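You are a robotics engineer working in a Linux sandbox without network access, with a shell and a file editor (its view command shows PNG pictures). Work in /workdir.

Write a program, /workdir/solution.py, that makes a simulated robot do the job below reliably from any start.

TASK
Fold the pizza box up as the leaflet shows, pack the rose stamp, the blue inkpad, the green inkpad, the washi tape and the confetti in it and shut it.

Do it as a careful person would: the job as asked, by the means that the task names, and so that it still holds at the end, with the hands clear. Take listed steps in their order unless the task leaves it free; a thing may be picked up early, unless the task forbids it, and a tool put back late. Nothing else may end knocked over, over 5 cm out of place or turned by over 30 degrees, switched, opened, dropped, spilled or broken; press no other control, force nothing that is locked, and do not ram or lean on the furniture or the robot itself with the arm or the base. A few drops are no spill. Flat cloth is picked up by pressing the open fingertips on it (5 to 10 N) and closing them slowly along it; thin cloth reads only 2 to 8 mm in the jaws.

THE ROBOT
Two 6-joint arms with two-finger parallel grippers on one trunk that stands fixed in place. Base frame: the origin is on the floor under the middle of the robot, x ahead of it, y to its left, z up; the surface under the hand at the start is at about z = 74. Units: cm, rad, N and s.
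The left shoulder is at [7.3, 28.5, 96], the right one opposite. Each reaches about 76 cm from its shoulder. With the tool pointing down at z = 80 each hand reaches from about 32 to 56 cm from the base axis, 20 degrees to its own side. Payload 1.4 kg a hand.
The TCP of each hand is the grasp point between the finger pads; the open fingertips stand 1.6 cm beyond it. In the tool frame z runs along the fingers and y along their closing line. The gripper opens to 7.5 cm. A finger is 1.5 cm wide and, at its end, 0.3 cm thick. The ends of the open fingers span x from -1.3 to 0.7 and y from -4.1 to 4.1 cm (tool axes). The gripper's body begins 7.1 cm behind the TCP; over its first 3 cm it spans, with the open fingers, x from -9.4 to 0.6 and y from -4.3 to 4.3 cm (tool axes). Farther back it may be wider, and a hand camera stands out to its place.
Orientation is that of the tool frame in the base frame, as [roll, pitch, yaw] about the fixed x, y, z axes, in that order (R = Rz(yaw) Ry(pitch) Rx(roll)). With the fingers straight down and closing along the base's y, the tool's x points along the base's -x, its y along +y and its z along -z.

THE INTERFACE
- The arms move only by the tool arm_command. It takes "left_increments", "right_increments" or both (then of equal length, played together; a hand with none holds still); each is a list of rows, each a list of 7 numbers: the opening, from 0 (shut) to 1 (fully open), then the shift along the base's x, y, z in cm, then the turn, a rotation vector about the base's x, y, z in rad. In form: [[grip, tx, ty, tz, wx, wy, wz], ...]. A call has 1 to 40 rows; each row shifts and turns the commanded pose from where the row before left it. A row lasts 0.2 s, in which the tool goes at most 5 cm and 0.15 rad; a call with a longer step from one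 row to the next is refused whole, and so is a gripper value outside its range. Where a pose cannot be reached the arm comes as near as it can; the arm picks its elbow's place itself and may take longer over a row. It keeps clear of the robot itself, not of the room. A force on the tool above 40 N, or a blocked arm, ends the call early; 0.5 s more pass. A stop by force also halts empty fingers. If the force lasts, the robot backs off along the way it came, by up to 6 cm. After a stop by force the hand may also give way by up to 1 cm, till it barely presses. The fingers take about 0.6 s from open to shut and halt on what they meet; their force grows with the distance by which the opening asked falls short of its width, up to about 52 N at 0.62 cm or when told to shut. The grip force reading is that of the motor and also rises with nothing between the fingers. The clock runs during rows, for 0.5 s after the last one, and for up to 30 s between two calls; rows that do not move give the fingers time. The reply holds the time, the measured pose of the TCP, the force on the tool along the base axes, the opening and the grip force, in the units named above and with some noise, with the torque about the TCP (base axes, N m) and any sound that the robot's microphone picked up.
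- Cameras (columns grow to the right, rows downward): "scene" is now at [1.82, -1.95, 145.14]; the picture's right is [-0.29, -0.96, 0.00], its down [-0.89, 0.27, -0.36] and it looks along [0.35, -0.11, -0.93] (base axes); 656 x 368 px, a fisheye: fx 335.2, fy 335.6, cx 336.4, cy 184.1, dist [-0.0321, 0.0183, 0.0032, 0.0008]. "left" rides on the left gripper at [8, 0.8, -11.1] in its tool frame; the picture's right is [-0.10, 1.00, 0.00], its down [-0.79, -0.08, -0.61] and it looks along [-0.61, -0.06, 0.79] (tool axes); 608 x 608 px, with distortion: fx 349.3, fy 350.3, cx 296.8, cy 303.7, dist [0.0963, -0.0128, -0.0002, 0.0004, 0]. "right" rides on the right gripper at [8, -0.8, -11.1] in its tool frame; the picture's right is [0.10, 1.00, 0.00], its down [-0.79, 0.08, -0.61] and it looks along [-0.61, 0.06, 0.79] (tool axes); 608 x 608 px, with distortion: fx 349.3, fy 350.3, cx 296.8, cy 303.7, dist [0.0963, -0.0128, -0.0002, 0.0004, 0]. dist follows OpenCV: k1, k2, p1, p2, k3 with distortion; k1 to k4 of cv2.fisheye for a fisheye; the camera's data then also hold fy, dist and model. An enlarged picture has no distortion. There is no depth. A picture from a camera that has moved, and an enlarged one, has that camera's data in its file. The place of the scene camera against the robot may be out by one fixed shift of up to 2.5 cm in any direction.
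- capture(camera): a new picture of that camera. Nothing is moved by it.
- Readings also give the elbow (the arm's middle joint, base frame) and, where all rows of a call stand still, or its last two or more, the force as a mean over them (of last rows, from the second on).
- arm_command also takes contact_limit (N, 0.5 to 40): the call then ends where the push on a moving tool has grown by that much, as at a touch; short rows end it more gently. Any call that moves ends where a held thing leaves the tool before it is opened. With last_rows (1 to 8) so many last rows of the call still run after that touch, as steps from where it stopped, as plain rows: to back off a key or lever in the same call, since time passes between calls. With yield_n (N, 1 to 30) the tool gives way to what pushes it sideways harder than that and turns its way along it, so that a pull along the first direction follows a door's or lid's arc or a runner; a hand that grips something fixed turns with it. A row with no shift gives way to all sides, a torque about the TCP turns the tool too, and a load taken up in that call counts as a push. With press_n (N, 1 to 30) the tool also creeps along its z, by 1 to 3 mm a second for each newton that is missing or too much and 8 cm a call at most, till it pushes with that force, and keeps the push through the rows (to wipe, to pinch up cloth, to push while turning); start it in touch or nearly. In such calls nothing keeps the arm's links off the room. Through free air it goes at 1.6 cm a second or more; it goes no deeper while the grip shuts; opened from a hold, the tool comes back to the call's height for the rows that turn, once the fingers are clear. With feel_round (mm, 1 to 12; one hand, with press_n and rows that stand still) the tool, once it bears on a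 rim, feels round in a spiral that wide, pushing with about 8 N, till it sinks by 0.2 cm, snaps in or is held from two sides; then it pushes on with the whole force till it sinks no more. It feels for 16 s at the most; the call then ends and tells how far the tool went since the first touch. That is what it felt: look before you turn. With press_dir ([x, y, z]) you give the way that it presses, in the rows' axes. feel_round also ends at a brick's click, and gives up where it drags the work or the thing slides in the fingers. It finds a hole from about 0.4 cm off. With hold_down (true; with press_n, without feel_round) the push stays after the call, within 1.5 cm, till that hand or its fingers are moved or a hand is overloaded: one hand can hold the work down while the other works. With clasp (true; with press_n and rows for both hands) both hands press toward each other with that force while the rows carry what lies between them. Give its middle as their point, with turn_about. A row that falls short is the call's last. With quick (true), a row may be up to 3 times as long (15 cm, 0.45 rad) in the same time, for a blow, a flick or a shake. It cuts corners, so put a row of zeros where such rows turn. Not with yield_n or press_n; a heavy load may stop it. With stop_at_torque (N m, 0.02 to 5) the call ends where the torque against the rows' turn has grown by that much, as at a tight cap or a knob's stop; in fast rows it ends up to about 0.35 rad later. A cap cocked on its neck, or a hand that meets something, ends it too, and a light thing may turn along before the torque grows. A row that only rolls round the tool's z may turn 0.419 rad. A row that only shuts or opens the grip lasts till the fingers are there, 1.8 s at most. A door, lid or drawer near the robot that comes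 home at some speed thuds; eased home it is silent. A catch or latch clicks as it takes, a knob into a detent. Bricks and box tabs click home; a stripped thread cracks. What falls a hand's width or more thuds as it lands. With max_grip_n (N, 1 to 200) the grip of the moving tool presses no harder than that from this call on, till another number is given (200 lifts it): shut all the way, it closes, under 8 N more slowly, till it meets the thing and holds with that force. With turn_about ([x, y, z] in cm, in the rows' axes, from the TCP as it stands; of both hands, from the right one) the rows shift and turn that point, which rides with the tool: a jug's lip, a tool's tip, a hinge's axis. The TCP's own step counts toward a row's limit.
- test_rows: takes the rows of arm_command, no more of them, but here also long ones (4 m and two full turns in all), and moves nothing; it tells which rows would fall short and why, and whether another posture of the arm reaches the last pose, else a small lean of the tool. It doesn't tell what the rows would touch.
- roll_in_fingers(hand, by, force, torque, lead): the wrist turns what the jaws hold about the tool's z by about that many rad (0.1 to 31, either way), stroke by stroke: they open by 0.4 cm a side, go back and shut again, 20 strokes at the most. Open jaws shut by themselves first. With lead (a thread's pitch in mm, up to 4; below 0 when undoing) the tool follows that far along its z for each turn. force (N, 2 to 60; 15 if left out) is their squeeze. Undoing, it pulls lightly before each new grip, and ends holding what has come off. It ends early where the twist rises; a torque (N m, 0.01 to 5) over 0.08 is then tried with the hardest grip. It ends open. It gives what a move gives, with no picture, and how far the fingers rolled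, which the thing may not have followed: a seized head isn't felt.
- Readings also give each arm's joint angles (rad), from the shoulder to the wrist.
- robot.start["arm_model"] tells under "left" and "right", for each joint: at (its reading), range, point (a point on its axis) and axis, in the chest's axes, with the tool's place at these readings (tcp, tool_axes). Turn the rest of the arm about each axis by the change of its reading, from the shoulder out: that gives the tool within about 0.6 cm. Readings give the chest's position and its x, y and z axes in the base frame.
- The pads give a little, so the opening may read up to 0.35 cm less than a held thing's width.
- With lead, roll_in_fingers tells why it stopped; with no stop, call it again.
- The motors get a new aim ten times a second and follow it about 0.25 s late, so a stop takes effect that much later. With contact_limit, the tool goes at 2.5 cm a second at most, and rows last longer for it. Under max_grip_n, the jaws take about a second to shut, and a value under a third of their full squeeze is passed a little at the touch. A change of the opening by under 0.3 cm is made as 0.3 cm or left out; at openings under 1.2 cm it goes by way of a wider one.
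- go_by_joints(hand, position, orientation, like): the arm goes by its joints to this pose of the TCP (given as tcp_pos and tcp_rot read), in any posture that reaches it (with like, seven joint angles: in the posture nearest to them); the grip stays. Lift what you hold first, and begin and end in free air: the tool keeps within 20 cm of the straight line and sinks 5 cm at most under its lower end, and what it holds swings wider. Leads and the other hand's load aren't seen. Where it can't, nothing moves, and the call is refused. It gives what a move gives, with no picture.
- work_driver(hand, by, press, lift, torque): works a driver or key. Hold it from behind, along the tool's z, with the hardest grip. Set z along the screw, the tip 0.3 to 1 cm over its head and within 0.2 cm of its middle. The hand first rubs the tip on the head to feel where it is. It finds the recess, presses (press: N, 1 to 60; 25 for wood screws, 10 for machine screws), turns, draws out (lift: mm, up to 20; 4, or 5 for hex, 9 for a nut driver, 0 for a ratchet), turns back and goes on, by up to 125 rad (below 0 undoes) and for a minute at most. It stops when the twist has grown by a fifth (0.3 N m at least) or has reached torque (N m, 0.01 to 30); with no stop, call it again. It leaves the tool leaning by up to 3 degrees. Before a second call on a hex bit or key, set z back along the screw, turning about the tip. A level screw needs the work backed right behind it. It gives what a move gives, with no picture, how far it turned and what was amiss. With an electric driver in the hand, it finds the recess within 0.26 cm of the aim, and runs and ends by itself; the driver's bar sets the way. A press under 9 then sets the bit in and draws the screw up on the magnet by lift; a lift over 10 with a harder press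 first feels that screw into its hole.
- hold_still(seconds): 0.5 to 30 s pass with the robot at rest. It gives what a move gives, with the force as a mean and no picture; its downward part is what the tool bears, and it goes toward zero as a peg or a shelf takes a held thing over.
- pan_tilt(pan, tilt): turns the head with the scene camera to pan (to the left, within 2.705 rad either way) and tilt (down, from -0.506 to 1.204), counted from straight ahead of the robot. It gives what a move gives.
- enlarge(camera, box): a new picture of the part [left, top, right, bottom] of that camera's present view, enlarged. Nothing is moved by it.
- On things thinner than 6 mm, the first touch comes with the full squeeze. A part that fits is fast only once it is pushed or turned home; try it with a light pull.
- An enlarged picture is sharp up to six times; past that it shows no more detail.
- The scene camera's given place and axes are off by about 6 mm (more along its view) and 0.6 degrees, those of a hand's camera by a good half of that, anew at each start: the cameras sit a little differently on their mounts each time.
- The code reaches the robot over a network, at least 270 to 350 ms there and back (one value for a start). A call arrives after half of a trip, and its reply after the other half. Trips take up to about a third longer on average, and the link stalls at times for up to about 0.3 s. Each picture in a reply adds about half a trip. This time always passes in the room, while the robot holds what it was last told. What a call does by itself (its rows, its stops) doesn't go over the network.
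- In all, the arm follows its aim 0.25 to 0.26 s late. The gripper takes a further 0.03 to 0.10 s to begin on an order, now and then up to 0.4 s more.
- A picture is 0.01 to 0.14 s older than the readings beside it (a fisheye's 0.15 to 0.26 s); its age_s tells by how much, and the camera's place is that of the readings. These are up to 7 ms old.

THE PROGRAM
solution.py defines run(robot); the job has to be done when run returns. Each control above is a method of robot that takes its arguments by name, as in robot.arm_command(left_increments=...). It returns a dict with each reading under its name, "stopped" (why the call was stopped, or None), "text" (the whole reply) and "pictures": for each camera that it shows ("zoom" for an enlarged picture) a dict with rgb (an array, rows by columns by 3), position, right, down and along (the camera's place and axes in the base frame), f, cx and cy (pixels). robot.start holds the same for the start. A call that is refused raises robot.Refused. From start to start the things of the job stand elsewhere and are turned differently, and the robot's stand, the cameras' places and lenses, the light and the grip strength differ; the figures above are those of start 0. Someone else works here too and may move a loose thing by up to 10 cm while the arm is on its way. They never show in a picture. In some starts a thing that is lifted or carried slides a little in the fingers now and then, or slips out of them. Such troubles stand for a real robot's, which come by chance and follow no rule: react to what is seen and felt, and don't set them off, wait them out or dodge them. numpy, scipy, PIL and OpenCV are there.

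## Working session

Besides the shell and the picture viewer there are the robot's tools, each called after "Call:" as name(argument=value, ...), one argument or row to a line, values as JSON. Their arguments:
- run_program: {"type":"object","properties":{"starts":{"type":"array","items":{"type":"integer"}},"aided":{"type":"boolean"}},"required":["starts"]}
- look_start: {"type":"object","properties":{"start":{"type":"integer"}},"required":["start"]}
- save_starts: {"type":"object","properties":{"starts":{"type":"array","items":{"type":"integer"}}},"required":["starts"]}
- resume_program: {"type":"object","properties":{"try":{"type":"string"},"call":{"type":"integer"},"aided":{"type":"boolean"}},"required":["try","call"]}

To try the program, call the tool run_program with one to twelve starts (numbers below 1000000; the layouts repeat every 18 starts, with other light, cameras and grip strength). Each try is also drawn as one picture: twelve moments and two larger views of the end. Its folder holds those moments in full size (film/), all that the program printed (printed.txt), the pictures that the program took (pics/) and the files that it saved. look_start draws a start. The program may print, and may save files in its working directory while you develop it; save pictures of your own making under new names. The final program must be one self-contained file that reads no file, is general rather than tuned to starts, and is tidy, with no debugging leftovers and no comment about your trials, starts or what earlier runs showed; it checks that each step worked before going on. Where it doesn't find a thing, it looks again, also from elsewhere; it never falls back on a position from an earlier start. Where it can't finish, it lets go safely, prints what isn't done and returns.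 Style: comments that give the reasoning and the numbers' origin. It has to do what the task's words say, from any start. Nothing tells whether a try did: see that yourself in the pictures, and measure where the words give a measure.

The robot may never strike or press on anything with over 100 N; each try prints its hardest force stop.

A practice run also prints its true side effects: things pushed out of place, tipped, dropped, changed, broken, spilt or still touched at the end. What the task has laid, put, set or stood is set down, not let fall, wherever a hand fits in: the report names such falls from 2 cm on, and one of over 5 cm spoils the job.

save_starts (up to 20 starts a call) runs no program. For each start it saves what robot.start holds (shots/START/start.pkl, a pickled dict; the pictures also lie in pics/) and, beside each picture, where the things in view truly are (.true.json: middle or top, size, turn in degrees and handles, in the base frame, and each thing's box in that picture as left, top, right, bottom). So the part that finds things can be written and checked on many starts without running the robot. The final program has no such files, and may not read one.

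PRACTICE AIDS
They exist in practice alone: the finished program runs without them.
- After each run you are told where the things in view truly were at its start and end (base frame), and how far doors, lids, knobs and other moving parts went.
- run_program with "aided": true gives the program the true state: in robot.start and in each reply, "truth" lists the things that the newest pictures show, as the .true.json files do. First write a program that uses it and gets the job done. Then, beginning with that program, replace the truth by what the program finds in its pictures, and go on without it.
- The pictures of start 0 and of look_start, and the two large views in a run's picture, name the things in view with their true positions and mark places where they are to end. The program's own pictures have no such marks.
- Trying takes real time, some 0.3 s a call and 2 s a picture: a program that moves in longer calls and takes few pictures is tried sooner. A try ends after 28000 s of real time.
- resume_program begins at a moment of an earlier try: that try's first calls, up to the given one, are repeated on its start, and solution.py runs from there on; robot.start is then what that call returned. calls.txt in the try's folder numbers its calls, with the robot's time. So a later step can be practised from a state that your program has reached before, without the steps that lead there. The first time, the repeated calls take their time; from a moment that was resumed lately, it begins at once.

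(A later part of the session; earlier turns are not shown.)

```bash
cd /workdir; cat src/e_arms.py
```

```text
# ---------------------------------------------------------------- moving the arms

# Where the middle of the fingers' ends is to be, with the force (N) and moment (N cm) to give there.
Pose = namedtuple("Pose", "tip R gap force moment", defaults=(np.zeros(3), np.zeros(3)))
Posture = namedtuple("Posture", "q gap")

# The robot's own platform ends 16 cm ahead, 12 to 15 cm over the table; the arms stand on it.
BODY = np.vstack([corners((8, 12, 16), np.arange(-42, 43, 2), (86, 89)),
                  corners((6, 11), (-35, -30, -25, 25, 30, 35), (92, 96, 100))])
NOTHING = np.array([[0.0, 0.0, -100.0]])  # a point that is in no hand's way


def raised(pose, height):
    """The same pose, higher up and with no push."""
    return Pose(pose.tip + height * UP, pose.R, pose.gap)


def other(hand):
    return HANDS[1 - HANDS.index(hand)]


LAST_EASE = [0]


def first_good(options, rating, enough):
    """The first option that rates well enough, or else the first that rates about as well as any."""
    tried = []
    for option in options:
        tried.append((rating(option), option))
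        if tried[-1][0] > enough:
            break
    best = max(rate for rate, _ in tried)
    LAST_EASE[0], option = next(pair for pair in tried if pair[0] >= best - 0.025)
    return option


class Arms:
    """Moves the hands to true poses. The joints are springs, so a push is asked for by aiming past it."""

    STIFFNESS = np.array([80.0, 80.0, 80.0, 10.0, 10.0, 10.0])  # N m a rad, from pressing on the table
    FRICTION = np.array([2.3, 6.0, 3.5, 4.0, 4.0, 4.5]) * 1e-3  # rad that each joint trails its aim

    def __init__(self, robot):
        self.robot = robot
        self.chains = {hand: Chain(robot.start, hand) for hand in HANDS}
        self.belief = Belief(self.chains)
        self.clutter = np.empty((0, 3))  # points on the leaflet, the tray and all else on the table
        self.heard = ""
        self.carrying = False
        self.posture = {}
        self.read(robot.start)
        self.gap = {hand: min(OPEN, self.posture[hand].gap) for hand in HANDS}
        self.bias = {hand: np.zeros(6) for hand in HANDS}
        self.aim, self.sent, self.slip = {}, {}, {}
        self.start_over()

    def read(self, reply):
        self.reply = reply
        for hand in HANDS:
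            R = Rotation.from_euler("xyz", reply[hand + "_tcp_rot"]).as_matrix()
            q = self.chains[hand].inverse(np.array(reply[hand + "_tcp_pos"]) + TIP * R[:, 2], R)
            self.posture[hand] = Posture(q, reply[hand + "_finger_gap"])
        self.heard += "".join(line for line in reply["text"].splitlines() if line.startswith("heard"))

    def start_over(self):
        """At the start and after a stop, the commanded pose is the measured one."""
        for hand in HANDS:
            self.aim[hand] = self.sent[hand] = self.posture[hand].q
            self.slip[hand] = np.zeros(6)

    def pose(self, hand):
        tip, R, _, _ = self.belief.arm(hand, self.posture[hand].q)
        return Pose(tip, R, self.gap[hand])

    def trim(self, hand):
        """With the hand at rest in free air, take out part of its lag; all of it, if that is no mere friction."""
        lag = self.aim[hand] - self.posture[hand].q
        self.bias[hand] = self.bias[hand] + np.where(np.abs(lag) > 0.025, 0.8, 0.3) * lag

    def joints(self, hand, pose):
        """The joint angles to aim at for a true pose and push."""
        chain = self.chains[hand]
        true = chain.inverse(pose.tip, pose.R)
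        q = true - self.belief.joint_error(hand, true - self.belief.joint_error(hand, true))
        _, _, points, dirs = chain.forward(true)
        torque = (np.cross(dirs, pose.tip - points) @ pose.force + dirs @ pose.moment) / 100
        return q + torque * (1 / self.STIFFNESS + Belief.SAG)

    def ease(self, hand, poses, avoid=NOTHING):
        """How comfortably the hand takes all these poses: the least room (rad) in a joint's range,
        with 10 cm of space round the hand counting as one rad."""
        least = np.inf
        for pose in poses:
            near = self.clutter[np.abs(self.clutter - pose.tip).max(1) < 20]
            bulk = pose.tip + np.vstack(hand_parts(pose.gap)[2:]) @ pose.R.T
            space = min(clearance(*pose[:3], BODY) - 1, clearance(*pose[:3], np.vstack([near, avoid])),
                        bulk[:, 2].min() - TABLE)
            least = min(least, self.chains[hand].room(self.joints(hand, pose)), space / 10)
            if least < -0.3:
                break
        return least

    def choose(self, hand, options, poses_for, avoid=NOTHING, enough=0.1):
        """The first option whose poses the hand takes with ease."""
        return first_good(options, lambda option: self.ease(hand, poses_for(option), avoid), enough)

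    def between(self, hand, q0, q1, step):
        """Postures from q0 to q1 that keep a row to this many cm and under the 0.15 rad allowed."""
        count = 1
        while True:
            qs = q0 + (q1 - q0) * np.linspace(0, 1, count + 1)[:, None]
            poses = [self.chains[hand].forward(q)[:2] for q in qs]
            worst = max(max(np.linalg.norm(b[0] - a[0]) / step, np.linalg.norm(turn_of(b[1] @ a[1].T)) / 0.125)
                        for a, b in zip(poses, poses[1:]))
            if worst <= 1:
                return qs[1:]
            count = max(count + 1, int(count * worst))

    def nearest(self, hand, pose):
        """The joint angles to aim at for a pose. Where the shoulder, elbow or wrist would pass
        its range, the hand leans about its tip, which so keeps its place."""
        chain, q = self.chains[hand], self.joints(hand, pose)
        low, high, axis = chain.low + 0.03, chain.high - 0.03, chain.forward(q)[3][1]
        for lean in sorted(np.arange(-25, 26) * 0.02, key=abs):
            leaned = self.joints(hand, pose._replace(R=turn(lean * axis) @ pose.R))
            if ((low <= leaned) & (leaned <= high))[1:4].all():
                return np.clip(leaned, low, high)
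        return np.clip(q, low, high)

    def track(self, hand, poses, step, beyond=0.25):
        """Postures, one a row, through these poses, which may lie so many rad beyond a joint's range."""
        track = [Posture(self.aim[hand], self.gap[hand])]
        for pose in poses:
            if self.chains[hand].room(self.joints(hand, pose)) < -beyond:
                raise Trouble(f"the {hand} hand can't reach {np.round(pose.tip, 1)}")
            qs = self.between(hand, track[-1].q, self.nearest(hand, pose), step)
            track += map(Posture, qs, np.linspace(track[-1].gap, pose.gap, len(qs) + 1)[1:])
        return track[1:]

    def row(self, hand, posture):
        """The row that takes a hand on to a posture. Each joint is aimed ahead by its friction."""
        chain = self.chains[hand]
        self.slip[hand] = np.clip(self.slip[hand] + (posture.q - self.aim[hand]) / 0.005, -1, 1)
        q = np.clip(posture.q + self.slip[hand] * self.FRICTION + self.bias[hand], chain.low + 0.01, chain.high - 0.01)
        tip0, R0, _, _ = chain.forward(self.sent[hand])
        while True:
            tip, R, _, _ = chain.forward(q)
            shift, spin = tip - tip0 - TIP * (R[:, 2] - R0[:, 2]), turn_of(R @ R0.T)
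            if np.linalg.norm(shift) < 4.95 and np.linalg.norm(spin) < 0.149:
                break
            q = q + 0.1 * (self.sent[hand] - q)  # too long after a new trim or a stop; the next row catches up
        self.aim[hand], self.sent[hand], self.gap[hand] = posture.q, q, posture.gap
        return [float(x) for x in (np.clip(posture.gap / OPEN, 0, 1), *shift, *spin)]

    def play(self, tracks, hold=0, squeeze=None):
        """Run one track a hand, then stand for some rows.

        Card that slides along both pads makes the robot stop as if it had lost a load. Unless
        a hand does carry something, both go on from there."""
        count, done = max(map(len, tracks.values())) + hold, 0
        options = {} if squeeze is None else {"max_grip_n": squeeze}
        while done < count:
            batch = range(done, min(done + 40, count))
            rows = {hand + "_increments": [self.row(hand, track[min(i, len(track) - 1)]) for i in batch]
                    for hand, track in tracks.items()}
            try:
                self.read(self.robot.arm_command(**rows, **options))
                stop = self.reply["stopped"] or ("out of reach" if "out of reach" in self.reply["text"] else "")
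            except self.robot.Refused as refusal:
                stop = str(refusal)
            done = batch.stop
            if stop:
                tracks = {hand: tracks.get(hand, [Posture(self.aim[hand], self.gap[hand])]) for hand in HANDS}
                self.start_over()
                slid = re.search(r"row (\d+).*held thing left", stop)
                if self.carrying or not slid:
                    raise Trouble(stop)
                done, count = batch.start + int(slid[1]) - 1, count + 1

    def move(self, hand, *poses, step=4.0, hold=0, squeeze=None):
        self.play({hand: self.track(hand, poses, step)}, hold, squeeze)

    def grip(self, hand, gap, squeeze, hold=4):
        """Work the jaws alone; they take about a second under a set squeeze."""
        self.play({hand: [Posture(self.aim[hand], gap)]}, hold, squeeze)
        return self.posture[hand].gap

    def route(self, hand, goal, things):
        """A track to a pose that keeps clear of these points, the table, the body and the other hand.

        It is the straight one in the joints if that will do, else one that rises or draws back
        first and comes down or in at the end. Nearness at either end can't be helped."""
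        here = self.pose(hand)
        partner = self.pose(other(hand))
        points = np.vstack([things, BODY, hand_points(*partner[:3])])

        def space(tip, R, gap):
            return min(clearance(tip, R, gap, points), hand_points(tip, R, gap)[:, 2].min() - TABLE)

        def ways(pose):
            return [[]] + [[Pose(pose.tip + length * way, pose.R, pose.gap)] for length in (4, 8, 13)
                           for way in (UP, -pose.R[:, 2])]

        ends = [(pose.tip, space(*pose[:3])) for pose in (here, goal)]
        vias = [a + b for a in ways(here) for b in ways(goal)]
        vias.sort(key=lambda via: sum(np.linalg.norm(b.tip - a.tip) for a, b in zip([here] + via, via + [goal])))
        home = self.lookout(hand, here.gap)
        vias += [a + [home] + b for a in ways(here)[3:] for b in ways(goal)[3:]]
        best = -np.inf, None
        for via in vias:
            if via and self.ease(hand, via) < 0:
                continue
            track = self.track(hand, via + [goal], 4.2)
            margin = np.inf
            for q, gap in track:
                tip, R, _, _ = self.belief.arm(hand, q)
                wanted = min(2.0, *(near - 0.3 + 0.15 * np.linalg.norm(tip - end) for end, near in ends))
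                margin = min(margin, space(tip, R, gap) - wanted)
                if margin < best[0]:
                    break
            best = max(best, (margin, track), key=lambda pair: pair[0])
            if margin >= 0:
                break
        if best[0] < -0.5:
            self.note("ROUTE", hand, best[0], [near for _, near in ends])
        return best[1]

    @staticmethod
    def lookout(hand, gap):
        """A pose high up in front of the arm, from which everything else can be reached."""
        s = 1 if hand == "left" else -1
        return Pose(np.array([34.0, 26.0 * s, 99.0]), axes((0.35, 0, -1), (-1, 0, 0)), gap)

    @staticmethod
    def parking(hand):
        """A pose out to the side, where the arm hides nothing of the work from the head's camera."""
        s = 1 if hand == "left" else -1
        return Pose(np.array([24.0, 50.0 * s, 98.0]), axes((0.15, 0.15 * s, -1), (-0.7, -0.7 * s, 0)), OPEN)
```

```bash
cd /workdir; cat src/f_eyes.py src/g_section.py src/h_crease.py
```

```text
# ---------------------------------------------------------------- looking

class Eyes(Arms):
    """Takes pictures and keeps the belief in step with them."""

    HEAD_POSES = ((0.15, 1.1), (0.4, 1.05), (-0.15, 1.15))  # pan and tilt; the first shows the whole work

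    def __init__(self, robot):
        super().__init__(robot)
        self.fingers_seen = dict.fromkeys(HANDS, 0)
        self.table = None
        self.head = None  # the head's camera, as a view of the whole table

    def things(self):
        return np.vstack([self.belief.shape().points(), self.clutter])

    def travel(self, hand, pose, squeeze=None):
        self.play({hand: self.route(hand, pose, self.things())}, squeeze=squeeze)

    def park(self, *hands):
        self.play({hand: self.route(hand, self.parking(hand), self.things()) for hand in hands}, squeeze=40)

    def picture(self, camera):
        view = View(self.robot.capture(camera=camera)["pictures"][camera])
        if camera in HANDS and self.fingers_seen[camera] < 3 and self.posture[camera].gap > 7:
            self.fingers_seen[camera] += self.belief.see_fingers(view, camera, self.posture[camera])
        return view

    def close_up(self, points):
        """An enlarged picture of these points from the head's camera."""
        pixels = self.head.project(points)
        low, high = np.maximum(pixels.min(0) - 15, 0), np.minimum(pixels.max(0) + 15, self.head.size - 1)
        if (high - low).min() < 20:
            raise Trouble("that lies outside the head camera's view")
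        return View(self.robot.enlarge(camera="scene", box=[int(x) for x in (*low, *high)])["pictures"]["zoom"])

    def overview(self):
        """The whole table from the head."""
        self.head = self.picture("scene")
        self.belief.camera(self.head, "scene", self.posture)
        return self.head

    def see_from_head(self, share=0.55):
        return self.belief.see(self.close_up(self.belief.shape().points()), "scene", self.posture, share)

    def find_box(self, swing, share):
        """Search the whole table for the box, turned by up to so many degrees from what is believed."""
        belief = self.belief
        yaws = (belief.place[2] + np.radians(np.arange(-swing, swing + 1, 5)) + math.pi) % (2 * math.pi) - math.pi
        belief.put_box(search_box(self.overview(), belief.angles, yaws))
        return self.see_from_head(share)

    def in_any_of(self, states, fit):
        """Fit the box with its creases as believed, or else near the angles of each of these states.
        The best fit is kept; False if there is none."""
        belief = self.belief
        before, fits = belief.memory(), []
        for state in states or [{}]:
            for name, angle in state.items():
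                belief.expect(name, angle, 9)
            if fit():
                fits.append((belief.score, belief.memory()))
            belief.recall(before)
        if fits:
            belief.recall(max(fits, key=lambda found: found[0])[1])
        return bool(fits)

    def map_table(self):
        self.table = Table(self.overview(), self.belief.shape())
        self.clutter = self.table.points

    def survey(self, *states, swing=50):
        """With the arms out of the way, find the box and map what else is on the table."""
        self.park(*HANDS)
        for pan, tilt in self.HEAD_POSES:
            self.read(self.robot.pan_tilt(pan=pan, tilt=tilt))
            self.read(self.robot.hold_still(seconds=0.5))
            if self.in_any_of(states, lambda: self.find_box(swing, 0.65 if states else 0.55)):
                return self.map_table()
            self.belief.relax(np.maximum(2 * self.belief.doubt, 3), folded=-90)
            swing = 180
        raise GiveUp("the box can't be found")

    def inspect(self, *states):
        """Take the arms away and look at the whole box, whose creases creep and whose place may have changed."""
        self.park(*HANDS)
        self.belief.relax(5)
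        if not self.in_any_of(states, lambda: self.see_from_head(0.7)):
            self.survey(*states)

    def see(self, hand, share=0.55):
        """Fit the box to a picture from a hand at rest; if it isn't where it was, search near there."""
        view = self.picture(hand)
        p, R = view.p, view.R
        for doubt in (2, 6):
            self.belief.relax(doubt)
            if self.belief.see(view, hand, self.posture, share):
                return True
            view.p, view.R = p, R
            self.belief.loosen(2, 6)
        return False

    def look(self, hand, share=0.55):
        self.trim(hand)
        if not self.see(hand, share):
            raise Lost(f"the {hand} hand doesn't see the box where it should be")

    def look_round(self, hand, roll):
        """Hold a hand over the box with its camera turned so many degrees from the arm's side."""
        middle = np.array([*self.belief.place[:2], TABLE])
        outward = unit((middle - self.chains[hand].points[0]) * (1, 1, 0))
        camera = turn(math.radians(roll) * UP) @ -outward

        def pose(back, lean):
            return Pose(middle - back * outward + 3 * camera + 12 * UP, axes(sin(lean) * outward - cos(lean) * UP, camera), OPEN)

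        options = [(back, lean) for back in (0, 5, 10, 15) for lean in (0, 20, 35)]
        self.travel(hand, pose(*self.choose(hand, options, lambda o: [pose(*o)], self.belief.shape().points(), 0.2)))

    def get_bearings(self):
        """Each hand looks at the blank from a few sides, which shows most of its arm's errors."""
        for hand, rolls in (("left", (0, 70, -70)), ("right", (0, 50, -50))):
            for roll in rolls:
                self.look_round(hand, roll)
                self.look(hand)
            self.park(hand)
# ---------------------------------------------------------------- poses at a crease

WIDE = 7.4  # the opening used for work, just short of the jaws' stop

# For each crease that is worked on: its middle, the way to the card's middle, and the panel's width.
SECTIONS = {
    "sideL": ((-8.13, 0), (1, 0), 5.17), "sideR": ((8.13, 0), (-1, 0), 5.17),
    "wingL": ((-7.66, 20.4), (1, 0), 4.49), "wingR": ((7.66, 20.4), (-1, 0), 4.49),
    "flap": ((0, 25.4), (0, -1), 4.55), "front": ((0, -7.06), (0, 1), 5.17), "back": ((0, 7.06), (0, -1), 5.14),
}


def ray(angle):
    """In a section: the way along a panel that is folded up by this angle."""
    return np.array([-cos(angle), sin(angle)])


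def face(angle):
    """In a section: the way that such a panel's inner face looks."""
    return np.array([sin(angle), cos(angle)])


def along_panels(*panels, off=0.0):
    """In a section: the end of a chain of (length, crease angle), off the last panel to its inner side."""
    point, total = np.array([0, CARD / 2]), 0.0
    for length, angle in panels:
        total += angle
        point = point + length * ray(total)
    return point + off * face(total)


def in_box(place, u, v, z=0.0):
    return (place[0], place[1], TABLE) + turn(place[2] * UP) @ (u, v, z)


class Section:
    """The upright plane across a crease, in which a fold is planned: x runs inward from the crease, z up.

    The jaws close within that plane, with an inner and an outer finger. The hand's camera points
    to one side along the crease; the hand may lean that way, and work off the crease's middle."""

    def __init__(self, place, name, side=1, lean=0.0, shift=0.0):
        middle, inward, self.width = SECTIONS[name]
        self.plane = np.array([turn(place[2] * UP) @ (*inward, 0), UP])
        self.along = side * cross(UP, self.plane[0])
        self.origin = in_box(place, *middle) + shift * self.along
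        self.lean = lean
        self.at = lambda place: Section(place, name, side, lean, shift)

    def jaws(self, tilt, gap, inner=None, outer=None, on_inner=(0, 0), on_outer=(0, 0), shut=False):
        """The pose with one finger's end at a given point and the hand tilted inward by so many
        degrees, each finger pushing with a given force. Shut, the jaws squeeze what keeps that gap."""
        half = face(90 + tilt) * gap / 2
        middle = inner - half if outer is None else outer + half
        down = -ray(90 + tilt) @ self.plane
        tip = self.origin + middle @ self.plane - 0.5 * abs(sin(self.lean)) * down  # its corner leads
        R = axes(cos(self.lean) * down - sin(self.lean) * self.along, self.along)
        a, b = on_inner @ self.plane, on_outer @ self.plane
        return Pose(tip, R, 0.0 if shut else gap, a + b, cross(half @ self.plane, a - b))

    def span(self, inner, outer, **pushes):
        """The pose with the two fingers' ends at these points."""
        x, z = np.subtract(inner, outer)
        return self.jaws(-math.degrees(math.atan2(z, x)), min(math.hypot(x, z), WIDE), inner=inner, **pushes)

    def fingers(self, pose, gap):
        """Where the inner and the outer finger's end are in a pose."""
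        x, z = -self.plane @ pose.R[:, 2]
        middle, half = self.plane @ (pose.tip - self.origin), face(90 + math.degrees(math.atan2(x, z))) * gap / 2
        return middle + half, middle - half


# ---------------------------------------------------------------- breaking creases

class Creaser(Eyes):
    """Slides the box about, and breaks the creases of panels that lie flat on the table.

    The card springs back: folded to an angle, it stays at about 0.6 of it less 7 degrees. So a
    panel that is to stand upright has to be folded nearly flat onto its neighbour first."""

    def approach(self, hand, name, strokes, styles, height=6.0, avoid=NOTHING):
        """Choose the style (side, lean, shift, and what else the strokes take) in which the hand works
        at a crease most easily, hover over the first stroke and look. Gives the section as now seen."""
        def section(style):
            return Section(self.belief.place, name, *style[:3])

        def poses(style):
            first, *rest = strokes(section(style), *style[3:])
            return [raised(first, height), first, *rest]

        style = self.choose(hand, styles, poses, avoid)
        self.note("style", name, style, LAST_EASE[0])
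        self.hover(hand, lambda: poses(style)[0])
        return (section(style), *style[3:])

    def hover(self, hand, pose_now, squeeze=40):
        """Go to a pose that depends on the box's place, and look; again if that showed it elsewhere."""
        for _ in range(3):
            self.travel(hand, pose_now(), squeeze)
            self.look(hand)
            if np.linalg.norm(pose_now().tip - self.pose(hand).tip) < 1.5:
                return
        raise Trouble(f"the {hand} hand doesn't get over its work")

    def land(self, hand, pose):
        """Come down gently on the card or table, learn its height from the touch, then press in full."""
        share = 4 / np.linalg.norm(pose.force)
        self.move(hand, raised(pose, 1.2), step=2)
        self.move(hand, pose._replace(force=share * pose.force, moment=share * pose.moment), step=0.4, hold=1)
        tip = self.pose(hand).tip
        self.note("touch", tip - pose.tip)
        if abs(tip[2] - pose.tip[2]) > 0.9:
            raise Trouble(f"the {hand} hand met no surface where it should have")
        self.belief.touch(hand, self.posture[hand].q, tip, pose.tip[2])
        self.move(hand, pose, hold=1)

    def take_off(self, hand, pose, height=7.0):
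        """Ease off a pressing pose before rising, so that nothing is dragged along."""
        self.move(hand, raised(pose, 0.6), raised(pose, height), step=3)

    def misfit(self, places, best):
        """How badly the box, as it is now folded, would lie at each of these places (x, y, yaw).

        By the arms' joint ranges, both hands take all their poses with its middle near the best
        point and the lid straight to the left. But its low parts, and the finger that has yet to get at the
        edge of each flat panel, must be clear of the other things; and it must not tip off the table."""
        belief = self.belief
        card = Shape((0, 0, 0), belief.angles).points()
        needs = [card[card[:, 2] < TABLE + 3, :2], [(0, -8.5 if belief.fixed.any() else -11)]]
        for name, (middle, inward, width) in SECTIONS.items():
            if belief.angle(name) < 18 and name != "back":
                finger = middle - np.array(inward) * (13.7 if name == "front" else width + 1.5)
                needs.append([finger + off * np.array(inward[::-1]) for off in (-2, 2)])

        def field_at(field, points):
            c, s = np.cos(places[:, 2:]), np.sin(places[:, 2:])
            u, v = np.transpose(points)
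            return Table.lookup(field, np.stack([places[:, :1] + c * u - s * v, places[:, 1:2] + s * u + c * v], -1)).min(1)

        crowded = np.maximum(1.0 - field_at(self.table.free, np.vstack(needs)), 0)
        hanging = np.maximum(1.0 - field_at(self.table.inside, [(-8.1, -7), (-8.1, 25), (0, -20)]), 0)
        off = (places - (*best, -0.03)) / (1.2, 3.0, 0.06)
        return dots(off, off) + (6 * crowded) ** 2 + (3 * hanging) ** 2

    def carry(self, name, goal):
        """Take a raised side wall between the jaws and draw the box to another place (x, y, yaw)."""
        def strokes(cut, depth, tilt):
            return [self.astride(cut.at(place), 90 + tilt, tilt, CARD, depth, shut=True)
                    for place in np.linspace(self.belief.place, goal, 4)]

        tilts = (0,) if self.belief.fixed.any() else (-20, -12, -8) if self.belief.angle(name) < 48 else (-12, -20, 0)
        cut, depth, tilt, _ = self.take_edge(name, strokes, self.styles(*zip(tilts, tilts)))
        poses = strokes(cut, depth, tilt)
        self.belief.loosen(3, 10)
        self.move("left", *[raised(pose, 0.3) for pose in poses], poses[-1], step=1.5, hold=1)
        self.belief.put_box(goal)
        self.belief.expect(name, max(self.belief.angle(name), 40), 8)
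        self.release(cut.at(goal), tilt, depth)

    def settle(self, *best):
        """Move the box to the best place for the work, unless it lies nearly as well already
        or has no wall yet to be taken by."""
        belief = self.belief
        places = corners(np.arange(35, 44, 0.5), np.arange(7, 33, 0.75), np.arange(-0.2, 0.15, 0.04))
        for _ in range(2):
            misfit = self.misfit(np.vstack([belief.place, places]), best or (40, 15))
            goal = places[misfit[1:].argmin()]
            walls = [name for name in self.sides_by_reach(min(belief.place[0], goal[0])) if belief.angle(name) >= 18]
            if not walls or misfit[0] < misfit.min() + 4 or (np.abs(goal - belief.place) < (0.7, 0.7, 0.05)).all():
                return
            self.note("settle", belief.place, misfit[0], goal, misfit.min())
            self.carry(walls[0], goal)
            self.inspect()

    @staticmethod
    def sides_by_reach(x):
        """The two side walls of a box this far ahead, the handier one first."""
        return ("sideL", "sideR") if x > 38 else ("sideR", "sideL")

    @staticmethod
    def styles(*extras):
        """Ways to hold the hand at a crease, the plainest first; extras are tried at each of them."""
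        return [(side, lean, 0.0, *extra) for extra in extras or [()] for lean in (0, 12, -12, 24, -24) for side in (1, -1)]

    def lift(self, name):
        """Raise a flat panel's edge a little. One finger pins the card at the crease, the other
        closes on the panel's cut edge, and the hand tilts about the pinning finger."""
        def strokes(cut, tilt):
            return [cut.jaws(-1.7, WIDE, inner=(1.3, CARD), on_inner=(0, -12), on_outer=(0, -6)),
                    cut.jaws(tilt, 4.5, inner=(0, CARD), on_inner=(0, -10))]

        styles = sorted(self.styles((40,), (33,), (27,)), key=lambda style: abs(style[1]) > 20)
        cut, tilt = self.approach("left", name, strokes, styles)
        self.land("left", strokes(cut, tilt)[0])
        gap = self.grip("left", 0, 12, hold=5)
        self.note("lift", gap, cut.fingers(self.pose("left"), gap), tilt, cut.lean)
        self.belief.expect(name, max(self.belief.angle(name), 0.4 * tilt), 7)
        self.belief.loosen(0.5, 2)
        if gap < 3:
            raise Trouble("the finger slid over the card's edge")
        x = cut.fingers(self.pose("left"), gap)[0][0]
        # The jaws go on closing, by up to a centimetre, as the edge creeps up the pad.
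        self.move("left", *[cut.jaws(t, gap, inner=(x, CARD), on_inner=(0, t / 8 - 15))._replace(gap=gap - 1.1)
                            for t in np.linspace(0, tilt, 5)])
        self.note("lifted", self.posture["left"].gap)
        self.move("left", cut.jaws(tilt, gap, inner=(x, CARD), on_inner=(0, -4)), hold=2)
        self.move("left", cut.jaws(tilt, gap, inner=(x, CARD + 1)), cut.jaws(tilt, WIDE, inner=(x, 2)),
                  cut.jaws(tilt / 2, WIDE, inner=(x, 7)), squeeze=40)

    @staticmethod
    def astride(cut, angle, tilt, gap, depth, back=0.0, shut=False):
        """The outer finger reaches this far past the edge of a panel at an angle, and stands back from it."""
        x, z = along_panels((cut.width, angle)) - depth * ray(90 + tilt) - back * face(90 + tilt)
        return cut.jaws(tilt, gap, outer=(x, max(z, 0.25)), shut=shut)

    def take_edge(self, name, strokes_after, styles, avoid=NOTHING):
        """Take a panel whose edge is off the table between the jaws. They lean outward, so that
        the outer finger gets under the edge and the panel stands up as they shut."""
        def depth(cut, tilt):
            return np.clip((cut.width * sin(self.belief.angle(name)) - 0.3) / cos(tilt), 1.2, 2.0)

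        def strokes(cut, tilt, *more):
            return [self.astride(cut, self.belief.angle(name), tilt, 6, depth(cut, tilt), 1),
                    *strokes_after(cut, depth(cut, tilt), *more)]

        cut, tilt, *more = self.approach("left", name, strokes, styles, 5, avoid)
        angle, deep = self.belief.angle(name), depth(cut, tilt)
        between = min(angle - tilt, 80)  # the angle between the panel and the pads

        def gap(between):
            return deep * cos(between) / sin(between) + 0.2

        self.move("left", self.astride(cut, angle, tilt, 6, -0.5, 1), self.astride(cut, angle, tilt, 6, deep, 1),
                  self.astride(cut, angle, tilt, min(gap(between) + 1, 6), deep, 0.4), step=1.5)
        closing = [self.astride(cut, b + tilt, tilt, gap(b), deep) for b in np.linspace(between, 62, 4) if between < 62]
        self.move("left", *closing, self.astride(cut, 78 + tilt, tilt, 0.5, deep, shut=True),
                  self.astride(cut, 90 + tilt, tilt, CARD, deep, shut=True), step=1, hold=3)
        self.belief.loosen(0.7, 3)
        self.note("pinch", self.posture["left"].gap, tilt, more, cut.lean)
        if not 0.07 < self.posture["left"].gap < 0.5:
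            raise Trouble("the jaws missed the card")
        return (cut, deep, tilt, *more)

    def release(self, cut, tilt, depth):
        """Open the jaws round a panel that they hold, and draw them off it."""
        self.move("left", self.astride(cut, 90 + tilt, tilt, 3.4, depth, 1.9), hold=2)
        self.move("left", self.astride(cut, 90 + tilt, tilt, 3.4, depth - 5, 1.9))
        self.belief.loosen(1, 4)

    def bend(self, name):
        """Take a raised panel by its edge and fold it some 35 degrees past upright."""
        def strokes(cut, depth, tilt):
            return [self.astride(cut, 90 + tilt, tilt, CARD, depth)]

        styles = self.styles((-20, 38), (-12, 38), (-20, 32), (-12, 32), (-8, 27))
        cut, depth, start, tilt = self.take_edge(name, strokes, styles)
        self.move("left", *[self.astride(cut, 90 + t, t, CARD, depth, shut=True) for t in np.linspace(start, tilt, 7)[1:]])
        self.note("bent")
        self.belief.expect(name, 0.6 * (90 + tilt) - 12, 8)
        # Let go of while bent, the card would shove the box away.
        self.move("left", *[self.astride(cut, 90 + t, t, CARD, depth, shut=True) for t in np.linspace(tilt, start, 5)[1:]])
        self.release(cut, start, depth)

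    def nip(self, name, angle, force):
        """Fold a standing panel nearly flat. The inner finger pins the card just beyond where the
        panel's edge will come down, and the outer one closes in and presses the panel over."""
        def reach(cut):
            return float(np.clip(WIDE - 0.6 - cut.width * cos(self.belief.angle(name)), 3.0, cut.width + 0.1))

        def pressing(cut, pin, angle, push):
            outer = along_panels((0.57 * pin, angle), off=-CARD / 2)
            push = push * face(angle)
            return cut.span((pin, 0.3), outer, on_inner=(-push[0], -14 - push[1]), on_outer=push)

        def opened(cut, pin, tilt):
            return cut.jaws(tilt, WIDE - (tilt - 8) / 10 * pin / 5, inner=(pin, 0.2), on_inner=(0, -14))

        def strokes(cut):
            return [opened(cut, reach(cut), 8), pressing(cut, reach(cut), 120, 0)]

        cut, = self.approach("left", name, strokes, self.styles(), height=7)
        pin = reach(cut)
        angle = min(angle, 165 - 10 * (cut.width - pin))  # else the edge would meet the inner finger
        self.land("left", opened(cut, pin, 8))
        way = [opened(cut, pin, tilt) for tilt in (8, 14, 21, 27)] + [pressing(cut, pin, 120, 0), pressing(cut, pin, 138, 1)]
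        self.move("left", *way[1:], pressing(cut, pin, angle - 8, force / 2), hold=1)
        self.move("left", pressing(cut, pin, angle, force), hold=2)
        self.note("nip", pin, angle, force, cut.lean)
        self.belief.expect(name, 0.6 * angle - 10, 7)
        self.move("left", pressing(cut, pin, 150, 0), *way[::-1])
        self.take_off("left", way[0])
        self.belief.loosen(0.5, 2)

    def crease(self, name, least, over=150):
        """Work on a panel till it stands by itself at the least angle, folding it over to another.

        The hand leans outward at times, so near panels need room before the robot, and far ones reach."""
        nips = 0
        for _ in range(14):
            angle = self.belief.angle(name)
            self.note("angle", name, angle)
            if angle >= least - 3 * max(nips - 1, 0):
                return
            try:
                self.settle(38 if name.endswith("R") else 40, 15)
                if angle < 18:
                    self.lift(name)
                elif angle < 48:
                    self.bend(name)
                else:
                    self.nip(name, over + 3 * nips, 5 + nips)
                    nips += 1
            except Trouble as trouble:
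                self.belief.expect(name, self.belief.angle(name), 20)
                self.recover(trouble)
            self.inspect()
        raise GiveUp(f"the crease of the {name} doesn't hold")

    def let_go(self):
        """Open the jaws a little and draw the hands up from whatever they are at."""
        for hand in sorted(HANDS, key=lambda hand: -self.pose(hand).tip[2]):
            here = self.pose(hand)._replace(gap=min(WIDE, self.posture[hand].gap + 2))
            if np.linalg.norm(self.things() - here.tip, axis=1).min() < 6:
                way = (TABLE + 9 - here.tip[2]) * UP if here.tip[2] < TABLE + 6 else -4 * here.R[:, 2]
                rising = [here._replace(tip=here.tip + share * way) for share in (0.25, 0.5, 0.75, 1)]
                for poses in ([here], rising, rising[-1:]):
                    try:
                        self.play({hand: self.track(hand, poses, 2, beyond=math.pi)}, hold=2, squeeze=40)
                    except Trouble as trouble:
                        print(f"while letting go: {trouble}")

    def recover(self, trouble):
        print(f"trying again: {trouble}")
        self.belief.loosen(1, 4)
        self.let_go()

    def attempt(self, work, *what):
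        """Try a piece of work, and look at what has come of it."""
        try:
            work(*what)
        except Trouble as trouble:
            self.recover(trouble)
        self.inspect()

    def note(self, *what):
        pass
```

```bash
cd /workdir; cat src/i_tray.py
```

```text
# ---------------------------------------------------------------- ears and front wall

def swept(poses):
    """Points on a hand in all these poses."""
    return np.vstack([hand_points(*pose[:3]) for pose in poses])


class Folder(Creaser):
    """Turns the ears in and rolls the front wall over them. One hand pins the light box down meanwhile."""

    def pin(self, hand, spots, headings, force, avoid):
        """Press the shut fingers on one of these spots (u, v) of the flat card. The hand leans
        toward one of these headings (degrees from +u), clear of the points that the other will sweep."""
        def pose(spot, heading, lean, roll):
            away = turn((self.belief.place[2] + math.radians(heading)) * UP)[:, 0]
            R = axes(-cos(lean) * UP - sin(lean) * away, turn(math.radians(roll) * UP) @ away)
            return Pose(in_box(self.belief.place, *spot, CARD + 0.4 * sin(lean)), R, 0.0, -force * UP)

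        options = [(spot, heading, lean, roll) for lean in (25, 33, 41) for spot in spots for heading in headings
                   for roll in (90, -90, 45, -45, 0)]
        card = self.belief.shape().points()
        avoid = np.vstack([avoid, card[card[:, 2] > TABLE + 2]])
        option = self.choose(hand, options, lambda o: [pose(*o), raised(pose(*o), 7)], avoid, enough=0.22)
        self.note("pin", option, LAST_EASE[0])
        self.hover(hand, lambda: raised(pose(*option), 7))
        self.land(hand, pose(*option))
        return pose(*option)

    def turn_ear(self, name, top):
        """Pinch an ear from above and roll the wrist, which folds it nearly flat onto its side wall."""
        su, sv = (-1 if name[-1] == "L" else 1), (-1 if name[-2] == "F" else 1)
        start = max(self.belief.angle(name), 0)

        def pose(angle, side, gap=0.0, ahead=0.0):
            def run(angle):
                return turn(self.belief.place[2] * UP) @ (-su * sin(angle), sv * cos(angle), 0)

            # 1.4 cm of the fingers hold it; their slanted side needs more room at the crease.
            tip = in_box(self.belief.place, su * 8.13, sv * 6.78, 3.7) + (4.3 + 0.3 * side) * run(angle)
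            return Pose(tip, axes(-UP, side * run(angle + ahead)), gap)

        def strokes(side, ahead):
            return [pose(start, side, 6, ahead)] + [pose(angle, side) for angle in np.linspace(start + ahead, top, 6)]

        # Where the wrist's range is short, the jaws come down already turned a little.
        side, ahead = self.choose("left", [(s, a) for a in (0, 12, 24) for s in (-1, 1)], lambda o: strokes(*o))
        self.note("ear", name, side, ahead, LAST_EASE[0])
        spots = [(0, -15)] if sv > 0 else [(-6 * su, -16.5), (-3 * su, -16.5)]
        headings = (-90, -110, -70) if sv > 0 else (-73, -55, -90) if su < 0 else (-143, -160, -125)
        pinned = self.pin("right", spots, headings, 12, swept(strokes(side, ahead)))
        self.hover("left", lambda: raised(pose(start, side, 6, ahead), 6))
        start = max(self.belief.angle(name), 0)
        self.move("left", raised(pose(start, side, 6, ahead), 3), pose(start, side, 6, ahead), step=2)
        self.move("left", pose(start + ahead, side), hold=4)
        self.belief.expect(name, start, 10)
        if not 0.07 < self.posture["left"].gap < 0.5:
            raise Trouble("the jaws missed the ear")
        self.belief.expect(name, 90, 15)
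        self.move("left", *[pose(angle, side)._replace(moment=su * sv * (10 + angle / 8) * UP)
                            for angle in np.linspace(start + ahead + 10, top, 9)], hold=1)
        self.note("rolled")
        self.move("left", *[pose(angle, side) for angle in np.linspace(top - 10, 90, 4)])
        self.move("left", pose(90, side, 3.5), hold=2)
        self.move("left", raised(pose(90, side, 3.5), 7))
        self.belief.expect(name, 89, 6)
        self.belief.loosen(0.5, 2)
        self.park("left")
        self.take_off("right", pinned)

    def fold_ear(self, name):
        for tries in range(5):
            if self.belief.angle(name) > 78:
                return
            try:
                self.settle()
                self.turn_ear(name, 168 + min(tries, 2))
            except Trouble as trouble:
                self.recover(trouble)
            self.inspect()
        raise GiveUp(f"the {name} doesn't stay in")

    @staticmethod
    def on_front(wall, roll, far):
        """In the front's section: a point this far along the outer face of the inner wall, when the
        front wall is up by one angle and the two creases of its top have rolled by another."""
        return along_panels((5.17, wall), (0.58, roll / 2), (far, roll / 2), off=-CARD / 2)

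    def front_style(self, strokes):
        """The right hand's lean for some strokes at the front, and the points that it sweeps in them."""
        style = self.choose("right", [(1, lean) for lean in (0, 10, 20, 28, 35)],
                            lambda style: strokes(Section(self.belief.place, "front", *style)), enough=0.2)
        self.note("front", style, LAST_EASE[0])
        return style, swept(strokes(Section(self.belief.place, "front", *style)))

    def lift_front(self):
        """Raise the 11 cm long front. It is too wide to be spanned, so one finger pushes against
        its cut edge and lifts that by friction. A first short lift leaves the edge off the table,
        where the pad takes a better hold."""
        def at_edge(cut, wall, roll, depth, tilt, push):
            x, z = self.on_front(wall, roll, 5.09) - depth * ray(max(90 + tilt, wall + roll))
            return cut.jaws(tilt, 3, outer=(x, max(z, 0.05)), on_outer=(push, 0))

        def on_table(x, push):
            return cut.jaws(-8, 3, outer=(x, 0.05), on_outer=(push, -3))

        def engage():
            self.move("right", on_table(-12, 0), on_table(-10.84, 7), step=0.7, hold=1)
            off = cut.fingers(self.pose("right"), 3)[1][0] + 10.84
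            self.note("edge", off)
            if abs(off) > 1.3:
                raise Trouble("the finger didn't catch the front's edge")
            cut.origin += off * cut.plane[0]

        def strokes(cut):
            return [at_edge(cut, *stage) for stage in (
                (1, 4, 0, -8, 4), (8, 18, 0.2, -6, 4), (20, 26, 0.2, -8, 3), (40, 28, 0.6, -18, 1.5),
                (60, 28, 0.9, -28, 1.5), (78, 28, 1.0, -35, 1.5))]

        style, sweep = self.front_style(strokes)
        pinned = self.pin("left", [(-2.5, 0.8), (-2.5, -0.5)], (90, 105, 75), 20, sweep)
        self.hover("right", lambda: Section(self.belief.place, "front", *style).jaws(-8, 3, outer=(-12.3, 6)))
        cut = Section(self.belief.place, "front", *style)
        self.land("right", cut.jaws(-8, 3, outer=(-12.3, 0), on_outer=(0, -4)))
        engage()
        self.move("right", *[at_edge(cut, *stage) for stage in ((1, 2, 0, -8, 4), (5, 8, 0, -6, 4), (1, 2, 0, -8, 3))], step=0.6)
        self.move("right", cut.jaws(-8, 3, outer=(-12.3, 0.5)), step=1.5)
        engage()
        self.belief.expect("front", 30, 14)
        self.belief.expect("top", 5, 6)
        self.move("right", *strokes(cut), step=1)
        self.note("front up")
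        self.move("right", at_edge(cut, 50, 22, 0.7, -30, 0), at_edge(cut, 30, 10, 0.5, -35, 0), cut.jaws(-40, 3, outer=(-13, 8)))
        self.belief.loosen(0.5, 2)
        self.park("right")
        self.take_off("left", pinned)

    def wrench(self, cut, wall, roll, stand_off=0.0):
        """The upper finger pushes the inner wall on, 1 cm from its edge, while the lower one backs the
        front wall. With the upper one standing off, the lower one pushes that wall itself.
        The hand lies no flatter than 30 degrees, or it would meet the table."""
        push = np.interp(wall + roll, (50, 100, 130), (0, 1, 3)) * face(wall + roll) * (stand_off == 0)
        upper = self.on_front(wall, roll, 4.1) - stand_off * face(wall + roll)
        behind = 0.1 if stand_off else np.interp(roll, (125, 150), (0.7, 0.3))
        lower = along_panels((np.interp(roll, (75, 100, 150), (3.8, 3.6, 2.0)), wall), off=-behind)
        x, z = upper - lower
        tilt = -min(math.degrees(math.atan2(z, x)), 60)
        across = face(90 + tilt)
        upper = upper - 0.3 * across * max(0, across @ face(wall + roll))
        return cut.jaws(tilt, np.clip(across @ (upper - lower), 1, WIDE), inner=upper, on_inner=push)

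    FRONT_WAY = ((26, 0), (40, 10), (55, 15), (70, 18), (85, 22), (86, 55), (86, 75), (86, 100), (86, 125), (87, 150))

    def hold_side(self, avoid):
        """The left hand holds the near side wall upright and presses it on the table. That steadies
        the box, and gives the front wall something to stop against."""
        def strokes(cut, depth):
            return [self.astride(cut, 90, 0, CARD, depth, shut=True)]

        styles = [(1, lean, shift, tilt) for lean in (12, 24, 33) for shift in (2, 3.2) for tilt in (-12,)]
        cut, depth, _ = self.take_edge("sideL", strokes, styles, avoid)
        upright, = strokes(cut, depth)
        self.move("left", upright, hold=2)
        self.belief.expect("sideL", 90, 3)
        self.see("left")
        self.move("left", upright._replace(force=-12 * UP), hold=1)
        return cut, 0, depth

    def roll_front(self, press):
        """Stand the front wall up, roll the inner wall over the ears and lock it in the bottom."""
        belief = self.belief

        def strokes(cut):
            return [self.wrench(cut, *stage) for stage in self.FRONT_WAY[1::2]] + [cut.jaws(6, 2, inner=(0.7, 1.4), on_inner=(-5, 0))]

        def cut():
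            return Section(belief.place, "front", *style)

        def state():
            return belief.angle("front"), np.clip(belief.angle("top") + belief.angle("inner"), 0, 150)

        def ready():
            pose = self.wrench(cut(), *state(), stand_off=1.0)
            return pose._replace(tip=pose.tip - 4 * pose.R[:, 2])

        style, sweep = self.front_style(strokes)
        held = self.hold_side(sweep)
        self.hover("right", ready)
        wall, roll = state()
        way = [(max(w, wall), max(r, roll)) for w, r in self.FRONT_WAY if r > roll or w > wall]
        if roll > 45:  # pressed on now, the inner wall would drag the ears along and come down on them
            way = [(w, roll, 1.0) for w in (65, 80, 93) if w > wall] + [(w, r) for w, r in way if r > roll]
        for name, angle in (("front", 62), ("top", 50), ("inner", 50)):
            belief.expect(name, angle, 18)
        self.move("right", *[self.wrench(cut(), *stage) for stage in [(wall, roll, 1.0)] + way], step=1.1)
        for more in range(3):
            self.lock_front(cut(), press + more)
            if "click" in self.heard:
                break
            self.move("right", *[self.wrench(cut(), *stage) for stage in self.FRONT_WAY[-3:]], step=1.1)
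        self.move("right", self.saddle(cut(), 0), cut().jaws(-45, 2.2, inner=(-1, 6.3)), cut().jaws(-45, 2.2, inner=(-5, 7.5)), step=2.5)
        self.release(*held)

    def lock_front(self, cut, press):
        """Squeeze the inner wall upright, let its tabs sink into their slots and press them home."""
        def log(what):
            self.note(what, self.posture["right"].gap, cut.fingers(self.pose("right"), self.posture["right"].gap), self.reply["right_contact_force"], self.heard)
        # The tabs have to be scraped along the bottom, which takes a hard squeeze low down.
        log("rolled")
        self.move("right", cut.span((2.3, 1.4), (-0.3, 1.4), on_inner=(-2, -press)), step=1, hold=2, squeeze=45)
        log("low")
        self.move("right", cut.jaws(2, 0.74, inner=(0.66, 1.4), shut=True), hold=5)
        log("shut")
        if not 0.55 < self.posture["right"].gap < 0.95:  # the double wall is 0.74 cm thick
            raise Trouble("the inner wall doesn't go down")
        # The squeeze holds the tabs up, and let go at once they would skid out over the slots' rim.
        # So the inner finger goes on leaning on the wall, and strokes it downward, as the jaws open.
        finger, _ = cut.fingers(self.pose("right"), 0.72)
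        leaning = cut.jaws(3, 1.4, inner=finger, on_inner=(-4.5, -5))
        self.move("right", leaning._replace(gap=0), hold=1)
        self.move("right", leaning, hold=5)
        log("leaning")
        self.move("right", cut.jaws(7, 1.4, inner=finger, on_inner=(-8, -9), on_outer=(3, 0)), step=0.3, hold=2)
        log("stroked")
        self.move("right", cut.jaws(2, 1.4, inner=finger), cut.jaws(2, 2.4, inner=finger + (0.8, -0.3)), cut.jaws(-10, 2.4, inner=(1.4, 4.2)),
                  raised(self.saddle(cut, 0), 0.7), step=1.5, squeeze=40)
        log("off")
        for force in (4, 7, 10):
            if self.heard.count("click") < 2:
                self.move("right", self.saddle(cut, force), step=0.5, hold=2)
                log(f"press {force}")
        self.move("right", self.saddle(cut, 0), raised(self.saddle(cut, 0), 0.7), step=1)

    @staticmethod
    def saddle(cut, force):
        """The tilted, slightly open jaws sit on the front wall's top like a V and press it down."""
        return cut.jaws(-40, 2.2, inner=(1.1, 4.8), on_inner=(0, -force))

    LOCKED = {"front": 89.5, "top": 84, "inner": 96, "earFL": 89.5, "earFR": 89.5, "sideL": 89, "sideR": 89}

    def fold_front(self):
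        """Work on the front till the tabs have clicked and the wall is seen to stand by itself."""
        belief = self.belief
        for tries in range(10):
            self.note("front is", belief.angles[1:4], self.heard)
            try:
                if belief.angle("front") < 84:
                    self.settle()
                self.heard = ""
                if belief.angle("front") < 22:
                    self.lift_front()
                else:
                    self.roll_front(4 + min(tries, 5))
            except Trouble as trouble:
                self.recover(trouble)
            if "click" in self.heard:
                for name, angle in self.LOCKED.items():
                    belief.expect(name, angle, 2)
            self.inspect()
            if belief.angle("front") >= 84:  # only the inner wall, standing on its tabs, holds it so
                if "click" in self.heard:
                    return belief.fix(self.LOCKED)
                belief.expect("top", 72, 2)
                belief.expect("inner", 104, 2)
        raise GiveUp("the front wall doesn't lock")
```

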